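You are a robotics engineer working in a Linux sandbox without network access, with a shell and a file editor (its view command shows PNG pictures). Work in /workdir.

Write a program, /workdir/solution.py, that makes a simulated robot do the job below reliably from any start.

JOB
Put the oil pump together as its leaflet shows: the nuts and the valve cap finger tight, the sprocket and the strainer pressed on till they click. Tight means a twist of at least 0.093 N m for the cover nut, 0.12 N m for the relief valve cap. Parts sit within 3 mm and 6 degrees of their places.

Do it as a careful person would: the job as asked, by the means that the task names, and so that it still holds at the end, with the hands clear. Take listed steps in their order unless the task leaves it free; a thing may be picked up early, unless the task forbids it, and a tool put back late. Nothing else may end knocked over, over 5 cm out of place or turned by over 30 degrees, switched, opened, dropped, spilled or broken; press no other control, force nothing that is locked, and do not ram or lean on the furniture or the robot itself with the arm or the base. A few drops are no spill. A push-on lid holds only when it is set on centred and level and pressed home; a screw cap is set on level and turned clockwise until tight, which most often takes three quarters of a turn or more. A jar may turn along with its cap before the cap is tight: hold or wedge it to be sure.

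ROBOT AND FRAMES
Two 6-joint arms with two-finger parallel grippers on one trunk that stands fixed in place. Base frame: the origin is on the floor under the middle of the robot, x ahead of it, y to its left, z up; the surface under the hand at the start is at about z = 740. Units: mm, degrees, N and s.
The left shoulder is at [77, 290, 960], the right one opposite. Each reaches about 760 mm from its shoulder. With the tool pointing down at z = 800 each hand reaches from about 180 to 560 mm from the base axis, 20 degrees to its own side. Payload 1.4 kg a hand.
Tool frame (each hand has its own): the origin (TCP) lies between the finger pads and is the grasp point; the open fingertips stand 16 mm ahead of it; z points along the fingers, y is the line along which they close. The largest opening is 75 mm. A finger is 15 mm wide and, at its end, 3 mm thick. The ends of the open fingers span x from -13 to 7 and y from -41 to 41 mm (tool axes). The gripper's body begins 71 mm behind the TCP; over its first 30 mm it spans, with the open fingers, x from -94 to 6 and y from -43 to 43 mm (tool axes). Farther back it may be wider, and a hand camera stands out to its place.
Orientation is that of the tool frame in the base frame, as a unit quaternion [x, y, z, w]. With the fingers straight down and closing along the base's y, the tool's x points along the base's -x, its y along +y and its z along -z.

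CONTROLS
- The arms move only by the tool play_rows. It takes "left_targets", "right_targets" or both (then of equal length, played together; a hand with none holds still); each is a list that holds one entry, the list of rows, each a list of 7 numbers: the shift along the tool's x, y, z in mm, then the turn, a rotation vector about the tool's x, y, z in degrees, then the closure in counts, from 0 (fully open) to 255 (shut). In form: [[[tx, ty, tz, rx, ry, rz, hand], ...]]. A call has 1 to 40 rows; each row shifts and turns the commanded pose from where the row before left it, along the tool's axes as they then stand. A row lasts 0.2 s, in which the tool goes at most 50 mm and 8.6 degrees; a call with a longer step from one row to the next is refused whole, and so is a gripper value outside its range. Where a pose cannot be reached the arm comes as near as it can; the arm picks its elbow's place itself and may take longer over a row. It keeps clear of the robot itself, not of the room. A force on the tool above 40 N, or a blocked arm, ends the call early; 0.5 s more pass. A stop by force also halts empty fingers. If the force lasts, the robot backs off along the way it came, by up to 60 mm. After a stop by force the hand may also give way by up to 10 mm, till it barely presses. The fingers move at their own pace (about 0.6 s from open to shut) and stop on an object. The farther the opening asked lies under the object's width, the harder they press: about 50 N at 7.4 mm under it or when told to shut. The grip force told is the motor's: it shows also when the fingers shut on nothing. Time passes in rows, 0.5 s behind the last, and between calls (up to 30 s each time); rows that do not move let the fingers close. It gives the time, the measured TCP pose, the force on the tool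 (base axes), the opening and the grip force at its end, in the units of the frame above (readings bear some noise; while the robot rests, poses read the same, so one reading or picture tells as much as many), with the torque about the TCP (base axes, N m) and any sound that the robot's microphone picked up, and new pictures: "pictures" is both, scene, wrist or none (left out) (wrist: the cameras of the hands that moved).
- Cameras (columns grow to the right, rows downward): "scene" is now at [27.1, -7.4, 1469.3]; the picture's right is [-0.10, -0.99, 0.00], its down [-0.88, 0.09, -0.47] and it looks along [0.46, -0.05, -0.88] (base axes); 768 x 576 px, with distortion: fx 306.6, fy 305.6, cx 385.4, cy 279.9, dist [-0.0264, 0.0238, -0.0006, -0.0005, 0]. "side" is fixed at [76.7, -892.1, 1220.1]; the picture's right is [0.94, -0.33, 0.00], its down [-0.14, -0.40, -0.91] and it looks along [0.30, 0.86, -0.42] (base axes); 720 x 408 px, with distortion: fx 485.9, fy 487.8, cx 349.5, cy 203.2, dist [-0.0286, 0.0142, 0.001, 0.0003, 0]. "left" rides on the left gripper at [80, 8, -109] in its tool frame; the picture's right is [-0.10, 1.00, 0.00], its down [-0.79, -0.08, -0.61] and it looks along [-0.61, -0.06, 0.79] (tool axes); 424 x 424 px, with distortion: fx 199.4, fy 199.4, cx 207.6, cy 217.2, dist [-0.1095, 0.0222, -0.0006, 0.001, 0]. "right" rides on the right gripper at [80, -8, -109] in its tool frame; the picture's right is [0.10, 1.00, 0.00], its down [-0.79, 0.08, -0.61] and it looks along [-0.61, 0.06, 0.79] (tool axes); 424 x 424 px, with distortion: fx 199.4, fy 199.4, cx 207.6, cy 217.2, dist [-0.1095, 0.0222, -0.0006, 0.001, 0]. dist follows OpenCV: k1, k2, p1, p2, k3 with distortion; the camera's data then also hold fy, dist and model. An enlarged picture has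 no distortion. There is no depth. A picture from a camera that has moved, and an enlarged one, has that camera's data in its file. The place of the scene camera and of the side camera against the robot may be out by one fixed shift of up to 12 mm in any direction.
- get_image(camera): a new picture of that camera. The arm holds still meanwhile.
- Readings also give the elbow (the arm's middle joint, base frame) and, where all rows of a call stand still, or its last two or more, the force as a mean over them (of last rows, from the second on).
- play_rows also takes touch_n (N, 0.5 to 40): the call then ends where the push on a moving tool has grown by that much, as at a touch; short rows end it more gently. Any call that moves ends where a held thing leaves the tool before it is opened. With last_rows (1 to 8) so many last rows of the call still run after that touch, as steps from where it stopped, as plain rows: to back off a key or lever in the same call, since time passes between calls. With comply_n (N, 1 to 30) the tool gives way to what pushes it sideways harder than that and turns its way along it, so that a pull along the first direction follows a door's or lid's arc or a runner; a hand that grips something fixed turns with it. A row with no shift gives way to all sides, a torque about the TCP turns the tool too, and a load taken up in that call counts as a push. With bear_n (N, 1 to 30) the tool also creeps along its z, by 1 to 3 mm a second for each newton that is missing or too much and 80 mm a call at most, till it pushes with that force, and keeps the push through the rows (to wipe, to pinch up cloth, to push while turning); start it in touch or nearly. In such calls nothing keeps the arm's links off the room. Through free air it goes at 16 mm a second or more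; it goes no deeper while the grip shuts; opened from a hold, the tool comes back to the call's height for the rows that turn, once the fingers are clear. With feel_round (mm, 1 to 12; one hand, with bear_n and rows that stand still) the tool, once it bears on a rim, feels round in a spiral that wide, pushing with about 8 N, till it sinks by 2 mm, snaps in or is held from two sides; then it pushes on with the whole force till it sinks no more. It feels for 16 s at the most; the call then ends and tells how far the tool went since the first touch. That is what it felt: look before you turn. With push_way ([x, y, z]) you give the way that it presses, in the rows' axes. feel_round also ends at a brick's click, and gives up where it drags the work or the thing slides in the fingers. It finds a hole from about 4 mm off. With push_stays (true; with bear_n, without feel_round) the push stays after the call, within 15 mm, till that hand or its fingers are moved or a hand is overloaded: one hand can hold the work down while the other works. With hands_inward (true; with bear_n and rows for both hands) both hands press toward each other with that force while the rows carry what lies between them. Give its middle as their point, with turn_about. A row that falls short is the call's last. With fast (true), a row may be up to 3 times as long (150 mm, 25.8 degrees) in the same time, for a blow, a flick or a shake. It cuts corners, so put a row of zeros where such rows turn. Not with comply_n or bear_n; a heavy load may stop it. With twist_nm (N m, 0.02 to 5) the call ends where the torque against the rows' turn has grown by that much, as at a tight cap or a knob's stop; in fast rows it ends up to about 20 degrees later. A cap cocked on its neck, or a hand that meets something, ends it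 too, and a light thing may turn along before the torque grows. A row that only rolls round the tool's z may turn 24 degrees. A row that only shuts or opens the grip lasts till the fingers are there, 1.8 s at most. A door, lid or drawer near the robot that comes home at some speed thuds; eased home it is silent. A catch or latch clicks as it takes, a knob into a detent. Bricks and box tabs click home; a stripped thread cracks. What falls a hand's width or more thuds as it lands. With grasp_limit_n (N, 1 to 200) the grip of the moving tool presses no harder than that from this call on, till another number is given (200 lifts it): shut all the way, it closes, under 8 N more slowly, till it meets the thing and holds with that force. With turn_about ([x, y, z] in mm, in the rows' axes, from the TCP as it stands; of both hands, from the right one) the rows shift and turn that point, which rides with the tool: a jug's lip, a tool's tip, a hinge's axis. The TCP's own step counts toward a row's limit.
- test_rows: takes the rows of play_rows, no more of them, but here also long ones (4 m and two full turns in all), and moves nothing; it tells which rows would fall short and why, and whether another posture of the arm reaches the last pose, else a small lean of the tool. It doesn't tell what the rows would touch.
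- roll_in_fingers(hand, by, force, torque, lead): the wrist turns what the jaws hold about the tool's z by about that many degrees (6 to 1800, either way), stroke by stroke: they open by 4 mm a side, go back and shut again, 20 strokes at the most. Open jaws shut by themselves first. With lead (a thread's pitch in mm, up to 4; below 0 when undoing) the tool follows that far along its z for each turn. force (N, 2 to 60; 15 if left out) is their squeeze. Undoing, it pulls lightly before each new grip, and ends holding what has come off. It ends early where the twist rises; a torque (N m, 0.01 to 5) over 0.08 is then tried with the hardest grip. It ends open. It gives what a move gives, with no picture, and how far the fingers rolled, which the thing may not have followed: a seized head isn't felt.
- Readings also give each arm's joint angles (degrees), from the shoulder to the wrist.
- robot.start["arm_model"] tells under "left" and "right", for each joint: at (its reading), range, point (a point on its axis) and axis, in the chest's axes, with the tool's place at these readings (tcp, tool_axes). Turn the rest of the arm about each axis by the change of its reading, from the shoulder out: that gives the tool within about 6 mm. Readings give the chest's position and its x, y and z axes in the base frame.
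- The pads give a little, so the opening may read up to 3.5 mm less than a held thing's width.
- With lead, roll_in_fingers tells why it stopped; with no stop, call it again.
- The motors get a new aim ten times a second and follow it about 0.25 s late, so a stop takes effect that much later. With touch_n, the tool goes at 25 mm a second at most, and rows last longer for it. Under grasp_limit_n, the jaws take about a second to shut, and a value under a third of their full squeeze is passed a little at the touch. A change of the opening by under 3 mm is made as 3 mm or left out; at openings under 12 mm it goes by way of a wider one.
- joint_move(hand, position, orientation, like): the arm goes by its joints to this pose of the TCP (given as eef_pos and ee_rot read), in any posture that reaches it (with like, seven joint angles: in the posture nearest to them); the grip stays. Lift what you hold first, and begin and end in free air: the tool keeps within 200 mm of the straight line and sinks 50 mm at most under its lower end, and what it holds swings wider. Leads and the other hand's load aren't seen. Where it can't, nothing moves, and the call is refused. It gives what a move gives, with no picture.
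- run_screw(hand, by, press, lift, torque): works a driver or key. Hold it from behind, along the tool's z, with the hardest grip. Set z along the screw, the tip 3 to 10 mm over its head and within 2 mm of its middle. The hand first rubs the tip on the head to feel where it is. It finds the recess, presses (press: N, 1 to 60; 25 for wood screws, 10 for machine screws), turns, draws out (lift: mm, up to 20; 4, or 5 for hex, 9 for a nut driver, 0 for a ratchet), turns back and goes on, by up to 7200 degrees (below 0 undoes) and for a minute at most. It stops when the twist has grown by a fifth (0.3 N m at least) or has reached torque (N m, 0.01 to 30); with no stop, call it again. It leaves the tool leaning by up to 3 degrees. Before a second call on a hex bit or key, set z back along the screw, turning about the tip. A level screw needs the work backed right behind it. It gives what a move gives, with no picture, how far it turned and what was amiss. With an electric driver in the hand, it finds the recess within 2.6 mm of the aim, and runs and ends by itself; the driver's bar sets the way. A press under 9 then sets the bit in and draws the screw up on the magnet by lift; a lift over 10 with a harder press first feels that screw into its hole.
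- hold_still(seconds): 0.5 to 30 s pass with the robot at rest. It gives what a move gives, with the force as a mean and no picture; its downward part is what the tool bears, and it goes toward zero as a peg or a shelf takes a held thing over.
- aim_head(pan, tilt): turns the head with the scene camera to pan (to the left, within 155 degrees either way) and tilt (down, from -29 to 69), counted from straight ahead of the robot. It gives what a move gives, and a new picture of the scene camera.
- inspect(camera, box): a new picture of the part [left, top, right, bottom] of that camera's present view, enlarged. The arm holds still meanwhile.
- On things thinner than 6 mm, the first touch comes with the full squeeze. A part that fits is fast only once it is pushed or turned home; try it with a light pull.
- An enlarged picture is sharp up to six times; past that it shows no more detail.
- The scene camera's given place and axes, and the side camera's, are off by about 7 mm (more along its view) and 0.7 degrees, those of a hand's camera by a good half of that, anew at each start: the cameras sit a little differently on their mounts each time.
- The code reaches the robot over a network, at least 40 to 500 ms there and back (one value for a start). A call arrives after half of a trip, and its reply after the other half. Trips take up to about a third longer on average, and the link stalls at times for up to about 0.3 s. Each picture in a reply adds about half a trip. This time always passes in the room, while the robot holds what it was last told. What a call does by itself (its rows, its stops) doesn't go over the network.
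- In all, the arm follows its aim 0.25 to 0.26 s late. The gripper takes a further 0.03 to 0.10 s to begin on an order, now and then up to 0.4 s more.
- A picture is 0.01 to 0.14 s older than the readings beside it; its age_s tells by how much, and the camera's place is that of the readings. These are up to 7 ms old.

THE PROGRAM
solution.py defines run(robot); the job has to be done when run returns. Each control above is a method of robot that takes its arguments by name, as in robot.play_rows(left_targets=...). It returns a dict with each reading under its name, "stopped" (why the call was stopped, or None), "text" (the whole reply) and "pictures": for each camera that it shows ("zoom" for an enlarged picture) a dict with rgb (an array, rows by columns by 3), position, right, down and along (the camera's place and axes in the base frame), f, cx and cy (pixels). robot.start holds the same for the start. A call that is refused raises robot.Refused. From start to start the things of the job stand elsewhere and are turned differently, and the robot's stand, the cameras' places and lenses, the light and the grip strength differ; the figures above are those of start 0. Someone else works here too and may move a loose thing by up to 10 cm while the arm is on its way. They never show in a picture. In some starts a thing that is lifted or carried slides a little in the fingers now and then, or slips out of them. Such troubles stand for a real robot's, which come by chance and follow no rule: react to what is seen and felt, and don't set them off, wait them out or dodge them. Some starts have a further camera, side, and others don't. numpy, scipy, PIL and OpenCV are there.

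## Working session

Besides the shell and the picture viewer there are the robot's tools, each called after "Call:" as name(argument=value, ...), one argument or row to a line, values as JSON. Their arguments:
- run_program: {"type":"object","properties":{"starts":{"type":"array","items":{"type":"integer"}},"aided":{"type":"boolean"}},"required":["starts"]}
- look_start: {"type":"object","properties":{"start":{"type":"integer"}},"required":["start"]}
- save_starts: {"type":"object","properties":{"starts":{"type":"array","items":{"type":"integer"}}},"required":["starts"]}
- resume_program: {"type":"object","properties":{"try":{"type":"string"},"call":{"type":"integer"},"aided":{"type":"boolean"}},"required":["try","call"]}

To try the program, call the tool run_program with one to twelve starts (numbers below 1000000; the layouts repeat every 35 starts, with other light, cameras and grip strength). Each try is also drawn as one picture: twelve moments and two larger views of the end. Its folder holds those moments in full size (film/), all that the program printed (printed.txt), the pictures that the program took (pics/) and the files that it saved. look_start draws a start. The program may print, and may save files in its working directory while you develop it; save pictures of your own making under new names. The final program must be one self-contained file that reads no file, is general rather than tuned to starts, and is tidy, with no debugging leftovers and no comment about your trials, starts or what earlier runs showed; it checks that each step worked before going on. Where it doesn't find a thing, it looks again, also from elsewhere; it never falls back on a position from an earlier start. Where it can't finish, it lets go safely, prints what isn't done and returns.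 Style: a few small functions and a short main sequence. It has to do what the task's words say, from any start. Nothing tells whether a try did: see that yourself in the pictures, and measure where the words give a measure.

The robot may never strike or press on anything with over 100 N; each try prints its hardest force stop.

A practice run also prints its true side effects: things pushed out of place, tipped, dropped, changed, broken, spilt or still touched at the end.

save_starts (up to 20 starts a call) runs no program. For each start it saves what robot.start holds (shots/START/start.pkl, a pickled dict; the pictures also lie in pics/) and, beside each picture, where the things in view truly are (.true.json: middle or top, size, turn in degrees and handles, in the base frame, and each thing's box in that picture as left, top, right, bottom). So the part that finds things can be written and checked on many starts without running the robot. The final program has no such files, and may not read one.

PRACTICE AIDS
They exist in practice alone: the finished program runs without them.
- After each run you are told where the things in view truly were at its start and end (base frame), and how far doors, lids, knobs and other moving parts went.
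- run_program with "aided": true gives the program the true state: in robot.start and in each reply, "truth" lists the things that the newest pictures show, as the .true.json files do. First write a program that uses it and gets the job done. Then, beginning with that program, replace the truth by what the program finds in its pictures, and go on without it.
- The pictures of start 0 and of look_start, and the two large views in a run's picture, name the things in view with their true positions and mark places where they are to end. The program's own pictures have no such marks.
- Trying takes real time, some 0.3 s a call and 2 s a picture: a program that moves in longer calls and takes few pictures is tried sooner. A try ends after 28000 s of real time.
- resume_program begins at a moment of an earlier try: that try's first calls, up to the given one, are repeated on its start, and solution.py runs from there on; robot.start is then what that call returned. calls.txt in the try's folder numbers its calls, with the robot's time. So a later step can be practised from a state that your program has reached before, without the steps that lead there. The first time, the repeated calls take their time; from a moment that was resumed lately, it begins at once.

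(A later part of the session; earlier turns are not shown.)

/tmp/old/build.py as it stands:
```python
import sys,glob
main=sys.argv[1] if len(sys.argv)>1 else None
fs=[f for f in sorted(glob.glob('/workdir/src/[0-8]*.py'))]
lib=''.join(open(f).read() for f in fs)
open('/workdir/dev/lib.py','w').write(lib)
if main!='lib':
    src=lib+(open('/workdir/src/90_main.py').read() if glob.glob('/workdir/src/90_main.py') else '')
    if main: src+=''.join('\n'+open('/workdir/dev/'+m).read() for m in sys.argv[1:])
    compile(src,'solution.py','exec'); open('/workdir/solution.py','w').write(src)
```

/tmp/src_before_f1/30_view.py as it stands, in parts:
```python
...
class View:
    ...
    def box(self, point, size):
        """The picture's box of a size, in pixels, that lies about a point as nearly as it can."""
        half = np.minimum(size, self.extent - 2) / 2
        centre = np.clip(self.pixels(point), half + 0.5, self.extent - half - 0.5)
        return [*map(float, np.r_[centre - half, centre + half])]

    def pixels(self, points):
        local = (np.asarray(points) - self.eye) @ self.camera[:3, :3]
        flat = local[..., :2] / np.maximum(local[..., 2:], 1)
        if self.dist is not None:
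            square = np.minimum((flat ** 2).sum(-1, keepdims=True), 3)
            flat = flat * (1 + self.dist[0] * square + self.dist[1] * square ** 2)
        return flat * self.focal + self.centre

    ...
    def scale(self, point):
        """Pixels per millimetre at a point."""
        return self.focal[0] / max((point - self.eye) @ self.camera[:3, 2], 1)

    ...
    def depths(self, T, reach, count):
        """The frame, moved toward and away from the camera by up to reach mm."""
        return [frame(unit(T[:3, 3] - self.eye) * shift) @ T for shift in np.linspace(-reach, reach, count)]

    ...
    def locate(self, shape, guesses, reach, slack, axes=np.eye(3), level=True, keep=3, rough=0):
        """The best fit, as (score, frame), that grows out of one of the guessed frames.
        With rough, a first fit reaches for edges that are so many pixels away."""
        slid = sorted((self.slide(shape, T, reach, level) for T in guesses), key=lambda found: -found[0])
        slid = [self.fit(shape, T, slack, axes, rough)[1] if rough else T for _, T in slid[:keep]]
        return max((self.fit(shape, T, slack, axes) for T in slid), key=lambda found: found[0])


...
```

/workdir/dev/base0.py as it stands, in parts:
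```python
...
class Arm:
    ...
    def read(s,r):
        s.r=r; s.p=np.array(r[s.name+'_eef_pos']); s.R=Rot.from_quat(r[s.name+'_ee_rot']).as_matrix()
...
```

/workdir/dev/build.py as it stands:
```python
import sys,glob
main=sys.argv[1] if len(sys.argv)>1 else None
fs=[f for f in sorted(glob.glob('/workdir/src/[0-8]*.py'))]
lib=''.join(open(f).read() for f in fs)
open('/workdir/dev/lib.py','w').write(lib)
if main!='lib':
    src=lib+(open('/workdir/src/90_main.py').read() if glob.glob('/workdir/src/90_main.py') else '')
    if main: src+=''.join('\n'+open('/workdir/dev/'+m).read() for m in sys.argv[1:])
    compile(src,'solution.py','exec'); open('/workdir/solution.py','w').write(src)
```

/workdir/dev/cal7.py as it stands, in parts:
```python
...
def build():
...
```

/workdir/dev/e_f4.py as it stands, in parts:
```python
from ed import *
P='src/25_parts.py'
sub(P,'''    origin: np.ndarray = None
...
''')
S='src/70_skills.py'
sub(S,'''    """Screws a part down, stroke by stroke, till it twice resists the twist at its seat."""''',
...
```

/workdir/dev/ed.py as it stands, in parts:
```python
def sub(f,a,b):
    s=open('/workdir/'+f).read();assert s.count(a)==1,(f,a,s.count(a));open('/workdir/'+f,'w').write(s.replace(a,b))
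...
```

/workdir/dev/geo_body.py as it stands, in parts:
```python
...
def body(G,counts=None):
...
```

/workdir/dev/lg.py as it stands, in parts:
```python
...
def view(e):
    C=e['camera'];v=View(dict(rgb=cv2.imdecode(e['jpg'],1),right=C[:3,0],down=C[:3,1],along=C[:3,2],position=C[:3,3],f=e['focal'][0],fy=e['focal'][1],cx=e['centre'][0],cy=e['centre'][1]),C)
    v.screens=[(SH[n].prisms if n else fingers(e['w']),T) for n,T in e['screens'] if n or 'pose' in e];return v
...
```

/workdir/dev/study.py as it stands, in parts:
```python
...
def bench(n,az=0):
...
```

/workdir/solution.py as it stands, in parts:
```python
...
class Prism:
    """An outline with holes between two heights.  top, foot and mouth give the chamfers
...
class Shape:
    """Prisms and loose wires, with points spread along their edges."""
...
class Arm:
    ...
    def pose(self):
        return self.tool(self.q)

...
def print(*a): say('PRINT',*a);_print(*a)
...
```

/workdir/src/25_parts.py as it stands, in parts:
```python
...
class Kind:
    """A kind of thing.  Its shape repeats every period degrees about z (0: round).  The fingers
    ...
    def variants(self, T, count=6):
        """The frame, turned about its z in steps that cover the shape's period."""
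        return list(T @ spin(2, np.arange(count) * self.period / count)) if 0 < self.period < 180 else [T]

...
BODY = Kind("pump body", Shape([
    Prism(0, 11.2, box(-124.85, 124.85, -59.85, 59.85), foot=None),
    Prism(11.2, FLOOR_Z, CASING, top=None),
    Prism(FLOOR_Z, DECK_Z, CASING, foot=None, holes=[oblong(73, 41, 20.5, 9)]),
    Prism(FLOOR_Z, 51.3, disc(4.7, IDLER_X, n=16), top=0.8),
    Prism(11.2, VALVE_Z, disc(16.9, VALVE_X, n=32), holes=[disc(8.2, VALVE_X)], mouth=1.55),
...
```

```bash
cd /workdir; cat src/20_shapes.py src/30_view.py
```

```text
# ---------------------------------------------------------------- shapes

def disc(r, x=0, y=0, n=24):
    a = np.arange(n) * 2 * np.pi / n
    return np.c_[x + r * np.cos(a), y + r * np.sin(a)]


def hexagon(across):
    return disc(across / np.sqrt(3), n=6)


def box(x0, x1, y0, y1):
    return np.array([(x1, y1), (x0, y1), (x0, y0), (x1, y0)], float)


def oblong(length, width, r, n=6):
    centres = box(r - length / 2, length / 2 - r, r - width / 2, width / 2 - r)
    quarters = [np.radians(np.linspace(0, 90, n) + 90 * k) for k in range(4)]
    return np.vstack([c + r * np.c_[np.cos(a), np.sin(a)] for c, a in zip(centres, quarters)])


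def toothed(count, flank):
    """A wheel's outline; flank lists (radius, half width) from a tooth's root to its tip."""
    tooth = np.array([(r, -w) for r, w in flank] + flank[::-1])
    return np.vstack([tooth @ spin(2, 360 * k / count)[:2, :2].T for k in range(count)])


@dataclass
class Prism:
    """An outline with holes between two heights.  top, foot and mouth give the chamfers
    at the outline's ends and the holes' upper ends; None leaves that edge out."""
    z0: float
    z1: float
    outline: np.ndarray
    top: float = 0
    foot: float = 0
    holes: tuple = ()
    mouth: float = 0

    def __post_init__(self):
        loops = [self.outline] + [hole[::-1] for hole in self.holes]
        self.loops = [loop[norm(loop - np.roll(loop, 1, 0), axis=1) > 0.05] for loop in loops]
        self.corners = np.array([(*p, z) for p in self.outline for z in (self.z0, self.z1)])
        self.sides = np.vstack([np.c_[loop, np.roll(loop, -1, 0) - loop] for loop in self.loops])

    def blocks(self, points, eye):
        """Which of the points this prism hides from the eye."""
        ray = eye - points
        ends = (np.array([[self.z0 + 0.05], [self.z1 - 0.05]]) - points[:, 2]) / (ray[:, 2] + 1e-9)
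        near, far = np.maximum(ends.min(0), 0), np.minimum(ends.max(0), 1)
        k = np.flatnonzero(near < far)
        x, y, dx, dy = self.sides.T
        x, y, rx, ry = x - points[k, :1], y - points[k, 1:2], ray[k, :1], ray[k, 1:2]
        det = rx * dy - ry * dx + 1e-12
        along_side, along_ray = (x * ry - y * rx) / det, (x * dy - y * dx) / det
        crossed = (along_side >= 0) & (along_side < 1)
        before = (crossed & (along_ray < near[k, None])).sum(1)
        hidden = np.zeros(len(points), bool)
        hidden[k] = (before % 2 == 1) | ((crossed & (along_ray < far[k, None])).sum(1) > before)
        return hidden

    def edges(self):
        """Yields start, end, the step off the solid, both faces' normals, and whether the edge is smooth."""
        for k, loop in enumerate(self.loops):
            top, foot = (self.mouth, None if self.foot is None else 0) if k else (self.top, self.foot)
            loop = np.c_[loop, np.zeros(len(loop))]
            normal = np.cross(unit(np.roll(loop, -1, 0) - loop), UP)
            before = np.roll(normal, 1, 0)
            bend = (normal * before).sum(1)
            mitre = (normal + before) / (1 + bend[:, None])
            for z, chamfer, way in ((self.z1, top, UP), (self.z0, foot, -UP)):
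                if chamfer is not None:
                    ring = loop - mitre * chamfer + z * UP
                    for a, b, n in zip(ring, np.roll(ring, -1, 0), normal):
                        yield a, b, n * (chamfer + 0.1), way, n + way * (chamfer > 0), False
                if chamfer:
                    ring = loop + z * UP - way * chamfer
                    for a, b, n in zip(ring, np.roll(ring, -1, 0), normal):
                        yield a, b, n * 0.1 + way * chamfer, n, n + way, False
            for p, m, n0, n1, smooth in zip(loop, mitre, before, normal, bend > 0.6):
                yield p + (self.z0 + (foot or 0)) * UP, p + (self.z1 - (top or 0)) * UP, m * 0.1, n0, n1, smooth


def blocked(solids, points, eye):
    """Which points are hidden from the eye by the solids, each given as (prisms, frame)."""
    hidden = np.zeros(len(points), bool)
    for prisms, T in solids:
        local, origin = apply(inv(T), points), apply(inv(T), eye)
        for prism in prisms:
            hidden |= prism.blocks(local, origin)
    return hidden


class Shape:
    """Prisms and loose wires, with points spread along their edges."""

    def __init__(self, prisms=(), wires=(), step=1.5):
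        self.prisms = list(prisms)
        edges = [edge for prism in prisms for edge in prism.edges()]
        edges += [(a, b, *np.zeros((3, 3)), False) for wire in wires for a, b in zip(wire, wire[1:])]
        start, end, off, *faces, smooth = (np.array(column) for column in zip(*edges))
        counts = np.maximum(1, np.round(norm(end - start, axis=1) / step)).astype(int)
        edge = np.repeat(np.arange(len(edges)), counts)
        part = np.concatenate([(np.arange(n) + 0.5) / n for n in counts])
        self.points = start[edge] + part[:, None] * (end - start)[edge]
        self.tangents, self.off, self.smooth = unit(end - start)[edge], off[edge], smooth[edge]
        self.faces = np.array(faces)[:, edge]
        self.middle = (self.points.min(0) + self.points.max(0)) / 2
        self.size = 2 * norm(self.points - self.middle, axis=1).max()

    def lowest(self, T):
        return apply(T, self.points)[:, 2].min()

    def seen(self, T, eye, most=None):
        """Indices of the edge points that show from the eye when the shape stands at T."""
        eye = apply(inv(T), eye)
        facing = ((eye - self.points) * self.faces).sum(2)
        k = np.flatnonzero((facing.max(0) >= 0) & ~(self.smooth & (facing.min(0) > 0)))
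        if most and len(k) > most:
            k = k[np.linspace(0, len(k) - 1, most).astype(int)]
        for prism in self.prisms:
            k = k[~prism.blocks(self.points[k] + self.off[k], eye)]
        return k


# ---------------------------------------------------------------- pictures

RESTING = (15, 15, 0.01, 0.01, 0.01, 8)  # how far a thing that stays flat on the table may stray in a fit


class View:
    """A picture, its camera's frame and the solids, as (prisms, frame), that stand in the way."""

    def __init__(self, picture, camera=None, screens=()):
        self.picture, self.rgb = picture, picture["rgb"]
        axes = np.c_[picture["right"], picture["down"], picture["along"]]
        given = frame(picture["position"], Rotation.from_matrix(axes).as_matrix())
        self.camera = given if camera is None else camera
        self.focal = np.array([picture["f"], picture.get("fy", picture["f"])])
        self.centre = np.array([picture["cx"], picture["cy"]])
        self.dist = picture.get("dist")
        self.extent = np.array(self.rgb.shape[1::-1])
        self.screens, self.maps = list(screens), {}

    def crop(self, pixel, span):
        """The part of the view that covers span mm of the table about a pixel."""
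        half = span / 2 * self.scale(self.on_level(pixel, TABLE_Z + 30))
        (x0, y0), (x1, y1) = np.clip([pixel - half, pixel + half], [(0, 0), (9, 9)], [self.extent - 9, self.extent]).astype(int)
        part = View({**self.picture, "rgb": self.rgb[y0:y1, x0:x1]}, self.camera)
        part.focal, part.centre = self.focal, self.centre - (x0, y0)
        part.screens = [solid for solid in self.screens if part.covered([solid]).any()]
        return part

    @property
    def eye(self):
        return self.camera[:3, 3]

    @cached_property
    def light(self):
        return cv2.GaussianBlur(self.rgb.astype(np.float32), (0, 0), 2.15) + 20

    @cached_property
    def slope(self):
        level = cv2.GaussianBlur(self.rgb.astype(np.float32), (0, 0), 0.8)
        return [cv2.Sobel(level, cv2.CV_32F, *order) / 8 for order in ((1, 0), (0, 1))]

    @cached_property
    def colours(self):
        """Masks of the materials in the picture.  The table's own colour sets the white balance."""
        red, green, blue = (np.log(channel + np.float32(4)) for channel in cv2.split(cv2.blur(self.rgb, (3, 3))))
        u, v = red - green, green - blue
        for _ in range(2):
            warm = (u > 0.11) & (u < 0.4) & (v < u + 0.05)
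            if warm.mean() > 0.1:
                u, v = u + 0.205 - np.median(u[warm]), v + 0.14 - np.median(v[warm])
        yellow, brass = v - 0.14 - 0.6 * (u - 0.205), v > np.where(green > np.log(253), 0.2, 0.5)
        return dict(table=(abs(yellow) < 0.065) & (u > 0.09) & (u < 0.38), wood=(yellow > 0.075) & (u > 0.09) & ~brass,
                    brass=brass, red=(u > 0.42) & ~brass, blue=u + v < -0.25, grey=(u < 0.09) & ~brass,
                    white=(u < 0.09) & ~brass & (green > np.median(green) + 0.5))

    def covered(self, solids, margin=0):
        """The mask of the pixels that solids cover, widened by a margin in pixels."""
        mask = np.zeros(self.extent[::-1], np.uint8)
        for prisms, T in solids:
            for prism in prisms:
                hull = cv2.convexHull(self.pixels(apply(T, prism.corners)).clip(-9999, 9999).round().astype(np.int32))
                cv2.fillConvexPoly(mask, hull, 1)
                if margin >= 1:
                    cv2.polylines(mask, [hull], True, 1, 2 * int(margin))
        return mask > 0

    def box(self, point, size):
        """The picture's box of a size, in pixels, that lies about a point as nearly as it can."""
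        half = np.minimum(size, self.extent - 2) / 2
        centre = np.clip(self.pixels(point), half + 0.5, self.extent - half - 0.5)
        return [*map(float, np.r_[centre - half, centre + half])]

    def pixels(self, points):
        local = (np.asarray(points) - self.eye) @ self.camera[:3, :3]
        flat = local[..., :2] / np.maximum(local[..., 2:], 1)
        if self.dist is not None:
            square = np.minimum((flat ** 2).sum(-1, keepdims=True), 3)
            flat = flat * (1 + self.dist[0] * square + self.dist[1] * square ** 2)
        return flat * self.focal + self.centre

    def rays(self, pixels):
        flat = bent = (np.asarray(pixels) - self.centre) / self.focal
        for _ in range(0 if self.dist is None else 6):
            square = (flat ** 2).sum(-1, keepdims=True)
            flat = bent / (1 + self.dist[0] * square + self.dist[1] * square ** 2)
        return unit(np.concatenate([flat, np.ones_like(flat[..., :1])], -1) @ self.camera[:3, :3].T)

    def on_level(self, pixels, z):
        rays = self.rays(pixels)
        return self.eye + rays * (z - self.eye[2]) / np.minimum(rays[..., 2:], -1e-3)

    def scale(self, point):
        """Pixels per millimetre at a point."""
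        return self.focal[0] / max((point - self.eye) @ self.camera[:3, 2], 1)

    def inside(self, pixels, border=3):
        return ((pixels >= border) & (pixels < self.extent - border)).all(-1)

    def depths(self, T, reach, count):
        """The frame, moved toward and away from the camera by up to reach mm."""
        return [frame(unit(T[:3, 3] - self.eye) * shift) @ T for shift in np.linspace(-reach, reach, count)]

    def trace(self, shape, T, most=900):
        """The shape's edge points in sight: their model places, pixels and normals in the picture."""
        k = shape.seen(T, self.eye, most)
        points = apply(T, shape.points[k])
        pixels = self.pixels(points)
        shown = self.inside(pixels) & ~blocked(self.screens, points, self.eye)
        k, points, pixels = k[shown], points[shown], pixels[shown]
        along = self.pixels(points + 0.1 * shape.tangents[k] @ T[:3, :3].T) - pixels
        return shape.points[k], pixels, unit(along[:, ::-1] * (1, -1) + 1e-12)

    def shows(self, shape, T):
        """The share of the shape that neither the screens nor the picture's border hide."""
        return len(self.trace(shape, T, 200)[0]) / max(len(shape.seen(T, self.eye, 200)), 1)

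    def edges_near(self, pixels, normals, reach):
        """For each pixel, the offset along its normal to the likeliest edge, and that edge's strength."""
        steps = np.arange(-np.ceil(2 * reach) - 1, np.ceil(2 * reach) + 2) / 2
        lines = (pixels[:, None] + steps[:, None] * normals[:, None]).astype(np.float32)
        light = cv2.remap(self.light, lines, None, cv2.INTER_NEAREST, borderMode=cv2.BORDER_REPLICATE)
        gx, gy = (cv2.remap(slope, lines, None, cv2.INTER_CUBIC) / light.mean(1, keepdims=True) for slope in self.slope)
        nx, ny = normals.T.astype(np.float32)[:, :, None, None]
        across, along = norm(gx * nx + gy * ny, axis=2), norm(gx * ny - gy * nx, axis=2)
        left, mid, right = across[:, :-2], across[:, 1:-1], across[:, 2:]
        strength = edginess(mid, along[:, 1:-1]) * ((mid >= left) & (mid > right))
        best = np.arange(len(pixels)), (strength / (1 + (1.5 * steps[1:-1] / reach) ** 2)).argmax(1)
        bulge = np.minimum(left[best] - 2 * mid[best] + right[best], -1e-9)
        return steps[1:-1][best[1]] + np.clip((left[best] - right[best]) / bulge / 4, -0.5, 0.5), strength[best]

    def edge_maps(self, shrink):
        """Widened edge strength for eight directions, at a reduced size."""
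        if shrink not in self.maps:
            gx, gy = (cv2.resize(slope / self.light, None, fx=1 / shrink, fy=1 / shrink, interpolation=cv2.INTER_AREA)
                      * np.float32(np.sqrt(shrink)) for slope in self.slope)
            parts = [norm(gx * np.float32(np.cos(a)) + gy * np.float32(np.sin(a)), axis=2)
                     for a in np.arange(8) * np.pi / 8]
            maps = [edginess(parts[k], parts[(k + 4) % 8]) for k in range(8)]
            self.maps[shrink] = [cv2.GaussianBlur(cv2.dilate(m, np.ones((2, 2))), (0, 0), 0.8) for m in maps]
        return self.maps[shrink]

    def slide(self, shape, T, reach, level=True):
        """Slides the shape over the picture by up to reach mm to where it meets the most edges.
        Returns (score, frame); it keeps its height if level, else it swings about the camera."""
        middle = apply(T, shape.middle)
        scale = self.scale(middle)
        shrink = int(np.clip(round(min(scale * shape.size / 45, 4)), 1, 4))
        _, pixels, normals = self.trace(shape, T, 220)
        if len(pixels) < 12:
            return 0.0, T
        maps, r = self.edge_maps(shrink), int(reach * scale / shrink) + 1
        height, width = maps[0].shape
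        votes = np.zeros((2 * r + 1, 2 * r + 1), np.float32)
        ways = np.round(np.arctan2(normals[:, 1], normals[:, 0]) * 8 / np.pi).astype(int) % 8
        for (x, y), way in zip(((pixels + 0.5) / shrink + 0.5).astype(int).tolist(), ways.tolist()):
            x0, x1, y0, y1 = max(x - r, 0), min(x + r + 1, width), max(y - r, 0), min(y + r + 1, height)
            votes[y0 - y + r:y1 - y + r, x0 - x + r:x1 - x + r] += maps[way][y0:y1, x0:x1]
        shift = (np.array(np.unravel_index(votes.argmax(), votes.shape))[::-1] - r) * shrink
        target = self.pixels(middle) + shift
        ray = self.rays(target)
        if level and ray[2] < -0.35:
            T = frame(self.on_level(target, middle[2]) - middle) @ T
        else:
            T = turned_about(T, self.eye, np.degrees(np.cross(unit(middle - self.eye), ray)))
        return float(votes.max() / len(pixels)), T

    def fit(self, shape, T, slack, axes=np.eye(3), reach=5.0, prior=None):
        """Draws the shape's edges onto the picture's.  slack is how far the shape may stray from
        the prior (or T) along and about the axes.  Returns (share of edges found, frame)."""
        prior = T if prior is None else prior
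        pivot = frame(apply(prior, shape.middle), axes)
        stray = twist(inv(pivot) @ T @ inv(prior) @ pivot)
        stiffness = 1 / np.square(slack)
        score = 0.0
        for reach in np.maximum(reach * np.array([1, 0.8, 0.6, 0.45, 0.35, 0.25, 0]), 1.5):
            model, pixels, normals = self.trace(shape, T)
            if len(model) < 12:
                return 0.0, T
            offsets, strength = self.edges_near(pixels, normals, reach)

            def misses(x):
                moved = pivot @ frame(x[:3], x[3:]) @ inv(pivot) @ prior
                return ((self.pixels(apply(moved, model)) - pixels) * normals).sum(1) - offsets

            miss = misses(stray)
            slopes = np.stack([misses(stray + 0.01 * e) - miss for e in np.eye(6)], 1) / 0.01
            for _ in range(3):
                weight = strength / (1 + (miss / (0.4 * reach)) ** 2) ** 1.5 * min(1, 150 / len(miss))
                weighted = slopes.T * weight / (reach / 2) ** 2
                step = -np.linalg.solve(weighted @ slopes + np.diag(stiffness), weighted @ miss + stiffness * stray)
                stray, miss = stray + step, miss + slopes @ step
            T = pivot @ frame(stray[:3], stray[3:]) @ inv(pivot) @ prior
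            score = float(np.mean(strength * (abs(miss) < 1)))
        return score, T

    def locate(self, shape, guesses, reach, slack, axes=np.eye(3), level=True, keep=3, rough=0):
        """The best fit, as (score, frame), that grows out of one of the guessed frames.
        With rough, a first fit reaches for edges that are so many pixels away."""
        slid = sorted((self.slide(shape, T, reach, level) for T in guesses), key=lambda found: -found[0])
        slid = [self.fit(shape, T, slack, axes, rough)[1] if rough else T for _, T in slid[:keep]]
        return max((self.fit(shape, T, slack, axes) for T in slid), key=lambda found: found[0])


def edginess(across, along):
    """Edge strength, 0 to 1, from the picture's slope across an edge and along it."""
    strength = np.maximum(across - 1.5 * along, 0)
    return strength / (strength + 0.02)
```

```bash
cd /workdir/dev; export OPENBLAS_NUM_THREADS=1; df -h /workdir | tail -1; python3 build.py d_log.py d_run.py; timeout 280 python3 mock.py 31 2>&1 | tail -3; python3 build.py; cd ..; wc -l solution.py; python3 -m pyflakes solution.py 2>&1 | head; grep -n "open(\|print(\|truth\|import \|pickle\|start " solution.py; awk 'length>125' solution.py | wc -l; grep -n "#" solution.py | grep -v "# -----"
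```

```text
/dev/vda        252G   14G   68G  17% /
The oil pump is assembled.
MB 325 cpu 75 calls 657 looks 203
start 31 time 1755 looks 203
1870 solution.py
python3.13: No module named pyflakes
7:from contextlib import suppress
8:from dataclasses import dataclass
9:from functools import cache, cached_property
10:from itertools import product
12:import cv2
13:import numpy as np
14:from numpy.linalg import inv, norm
15:from scipy.optimize import least_squares
16:from scipy.spatial.transform import Rotation
1743:        start = raised(turned_about(last, axis, (0, 0, angle)), high)
1856:            print(f"Attempt {attempt + 1} at the {place.kind.name}: {trouble}.")
1870:    print(f"Not done: {', '.join(undone)}." if undone else "The oil pump is assembled.")
2
321:EAVES = [Prism(835, 860, box(-100, 192, -474, 474))], np.eye(4)  # how far the platform may get into a view
326:RESTING = (15, 15, 0.01, 0.01, 0.01, 8)  # how far a thing that stays flat on the table may stray in a fit
537:STIFFNESS = np.array([1400, 1400, 1400, 175, 175, 175])  # N mm per degree
538:STRETCHED = 42  # below this angle of the elbow, the arm is so straight that it is apt to swing
609:SIGHT = np.linspace((12, 0, -8), (80, 0, -109), 15)  # along the camera's line of sight to the jaws
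680:            if "out of reach" in reply["text"]:  # a row fell short, and the rest was left out
1203:        with suppress(Trouble):  # a posture that it gets to instead serves as well
1244:        self.correction = np.eye(4)  # of the scene camera's given frame
1245:        self.whim = 0  # how much chance has a say in the choice of grasps and viewpoints
1352:        sides_only = unit(view.eye - thing.middle)[2] < 0.6  # they take on the table's colour
```

```bash
cd /workdir; python3 - <<'EOF'
import ast,re,collections
src=open('solution.py').read();t=ast.parse(src)
names=collections.Counter(re.findall(r'[A-Za-z_]\w*',src))
defs=[n.name for n in ast.walk(t) if isinstance(n,(ast.FunctionDef,ast.ClassDef))]
defs+=[n.id for n in ast.walk(t) if isinstance(n,ast.Name) and isinstance(n.ctx,ast.Store)]
defs+=[n.attr for n in ast.walk(t) if isinstance(n,ast.Attribute) and isinstance(n.ctx,ast.Store)]
print('used once:',sorted({d for d in defs if names[d]<2}))
for f in ast.walk(t):
    if isinstance(f,ast.FunctionDef):
        loads={n.id for n in ast.walk(f) if isinstance(n,ast.Name) and isinstance(n.ctx,ast.Load)}
        st={n.id for n in ast.walk(f) if isinstance(n,ast.Name) and isinstance(n.ctx,ast.Store)}|{a.arg for a in f.args.args}
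        u=st-loads-{'_','self'}
        if u: print(f.name,u)
print(sorted(((f.end_lineno-f.lineno+1,f.name) for f in ast.walk(t) if isinstance(f,ast.FunctionDef)))[-6:])
EOF
awk 'length>121 {print NR": "length": "$0}' solution.py; grep -n -B3 -A1 "^# -----" solution.py | awk '{print}' | cut -c1-60 | head -70; grep -n -A3 '^NUT =\|^PLUNGER =\|^SPROCKET =' solution.py
```

```text
used once: ['__post_init__', 'run']
[(22, 'adjust'), (24, 'slide'), (26, 'calibrate'), (28, 'fit'), (28, 'insert'), (30, 'tighten')]
290: 123: LEAFLET = Kind("leaflet", Shape([Prism(0, 13.25 * k, box(9.65 * (k - 11), 97, -212, 212)) for k in range(1, 21)], step=99))
346: 128:         (x0, y0), (x1, y1) = np.clip([pixel - half, pixel + half], [(0, 0), (9, 9)], [self.extent - 9, self.extent]).astype(int)
1018: 122:     found = [np.argwhere(labels[y:y + h, x:x + w] == k)[:, ::-1] + (x, y) for k, (x, y, w, h, _) in enumerate(boxes) if k]
1093: 129:     inside, rim, around = (view.covered([(kind.shape.prisms, pose)], margin * view.scale(pose[:3, 3])) for margin in (0, 1.5, 5))
1119: 123:             guesses = [turned_about(T, middle, (0, 0, yaw)) for T in kind.variants(pose, 3) for yaw in (0, -5, 5, -10, 10)]
1137: 125:                     key, reach = (kind, len(pixels), *pixels[0]), 4 + kind.shape.size / 6 + abs(extent - kind.shape.size) / 2
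1211: 122:         guesses = [turned_about(T, body.middle, (0, 0, yaw)) for T in view.depths(body.pose, 20, 3) for yaw in (-4, 0, 4)]
1583: 123:         score, pose = view.locate(BODY.shape, [bench.body.pose], 3 * slack, np.repeat((slack, slack / 10), 3), level=False)
24-    """A step did not work out; the message says which an
25-
26-
27:# -------------------------------------------------------
28-
--
84-    return v / norm(v, axis=-1, keepdims=True)
85-
86-
87:# -------------------------------------------------------
88-
--
209-        return k
210-
211-
212:# ------------------------------------------------------
213-
--
321-EAVES = [Prism(835, 860, box(-100, 192, -474, 474))], np
322-
323-
324:# ------------------------------------------------------
325-
--
530-    return strength / (strength + 0.02)
531-
532-
533:# ------------------------------------------------------
534-
--
760-        return view
761-
762-
763:# ------------------------------------------------------
764-
--
983-        raise Trouble(f"the {arm.name} arm did not arriv
984-
985-
986:# ------------------------------------------------------
987-
--
1144-        found.append(Thing(kind, pose))
1145-        wanted.remove(kind)
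1146-    return found
1147:# -----------------------------------------------------
1148-
--
1230-
1231-
1232-
1233:# -----------------------------------------------------
1234-
--
1388-    raise Trouble(f"the {kind.name} is not found")
1389-
1390-
1391:# -----------------------------------------------------
1392-
--
1523-    arm.rise(HOVER)
1524-
1525-
1526:# -----------------------------------------------------
1527-
--
1816-
1817-
1818-
1819:# -----------------------------------------------------
268:NUT = Kind("nut", Shape([
269-    Prism(0.2, 1.8, disc(8.85), top=0.4),
270-    Prism(1.8, 12.8, hexagon(13), holes=[disc(4.3)])], step=0.8), 60, (0, 4.5, 13), 60,
271-    colour="brass", tilts=(0, 97, 180), toppling=(30, 112))
272:PLUNGER = Kind("plunger", Shape([
273-    Prism(0, 22, disc(8), top=0.55, foot=2)], step=0.8), 0, (0, 12.5, 16), colour="brass",
274-    tilts=(0, 90, 180), toppling=(112,))
275-SPRING = Kind("spring", Shape([
--
280:SPROCKET = Kind("sprocket", Shape([
281-    Prism(0.2, 5.1, toothed(18, [(22.65, 2.9), (27, 0.78)])),
282-    Prism(5.1, 19.8, disc(12), top=1.95)]), 20, (0, 8, 24),
283-    tilts=(0, 135, 180), propped=(22, 36), toppling=(60,), spare=((0, -3, 53),))
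```

```bash
cd /workdir/dev; cp ../solution.py /tmp/sol_before_fmt.py; cat > e_f5.py <<'EOF'
from ed import *
sub('src/25_parts.py','''LEAFLET = Kind("leaflet", Shape([Prism(0, 13.25 * k, box(9.65 * (k - 11), 97, -212, 212)) for k in range(1, 21)], step=99))''',
'''LEAFLET = Kind("leaflet", Shape([
    Prism(0, 13.25 * k, box(9.65 * (k - 11), 97, -212, 212)) for k in range(1, 21)], step=99))''')
sub('src/30_view.py','''np.clip([pixel - half, pixel + half], [(0, 0), (9, 9)], [self.extent - 9, self.extent]).astype(int)''',
'''np.clip([pixel - half, pixel + half],
                                     [(0, 0), (9, 9)], [self.extent - 9, self.extent]).astype(int)''')
F='src/55_find.py'
sub(F,'''[:, ::-1] + (x, y) for k, (x, y, w, h, _) in enumerate(boxes) if k]''','''[:, ::-1] + (x, y)
             for k, (x, y, w, h, _) in enumerate(boxes) if k]''')
sub(F,'''margin * view.scale(pose[:3, 3])) for margin in (0, 1.5, 5))''','''margin * view.scale(pose[:3, 3]))
                           for margin in (0, 1.5, 5))''')
sub(F,'''(0, 0, yaw)) for T in kind.variants(pose, 3) for yaw in (0, -5, 5, -10, 10)]''','''(0, 0, yaw))
                       for T in kind.variants(pose, 3) for yaw in (0, -5, 5, -10, 10)]''')
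sub(F,'''                    key, reach = (kind, len(pixels), *pixels[0]), 4 + kind.shape.size / 6 + abs(extent - kind.shape.size) / 2
''','''                    key = kind, len(pixels), *pixels[0]
                    reach = 4 + kind.shape.size / 6 + abs(extent - kind.shape.size) / 2
''')
sub('src/60_calibrate.py','''(0, 0, yaw)) for T in view.depths(body.pose, 20, 3) for yaw in (-4, 0, 4)]''','''(0, 0, yaw))
                   for T in view.depths(body.pose, 20, 3) for yaw in (-4, 0, 4)]''')
sub('src/70_skills.py','''        score, pose = view.locate(BODY.shape, [bench.body.pose], 3 * slack, np.repeat((slack, slack / 10), 3), level=False)''',
'''        score, pose = view.locate(BODY.shape, [bench.body.pose], 3 * slack,
                                  np.repeat((slack, slack / 10), 3), level=False)''')
sub('dev/build.py',"    compile(src","    src=__import__('re').sub(r'\\n+(# -{20})',r'\\n\\n\\n\\1',src)\n    compile(src")
EOF
python3 e_f5.py; python3 build.py; cd ..; diff <(python3 -c "import ast;print(ast.unparse(ast.parse(open('/tmp/sol_before_fmt.py').read())))") <(python3 -c "import ast;print(ast.unparse(ast.parse(open('solution.py').read())))"); awk 'length>121' solution.py | wc -l; tail -c 900 solution.py; cp solution.py dev/final_v1.py
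```

```text
988c988,989
<                     key, reach = ((kind, len(pixels), *pixels[0]), 4 + kind.shape.size / 6 + abs(extent - kind.shape.size) / 2)
---
>                     key = (kind, len(pixels), *pixels[0])
>                     reach = 4 + kind.shape.size / 6 + abs(extent - kind.shape.size) / 2
0
thing anew and tries again.  Returns whether it worked."""
    for attempt in range(8):
        bench.whim = 2 * max(attempt - 1, 0)
        try:
            if attempt or bench.body is None:
                prepare(bench)
            mount(bench, place)
            return True
        except (Trouble, bench.robot.Refused) as trouble:
            print(f"Attempt {attempt + 1} at the {place.kind.name}: {trouble}.")
            with suppress(Trouble, bench.robot.Refused):
                clear_hands(bench)
    return False


def run(robot):
    bench, places = Bench(robot), leaflet()
    for place in places:
        if not fill(bench, place):
            break
    with suppress(Trouble, robot.Refused):
        bench.park(*bench.arms)
    undone = [place.kind.name for place in places if not place.fast]
    print(f"Not done: {', '.join(undone)}." if undone else "The oil pump is assembled.")
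```

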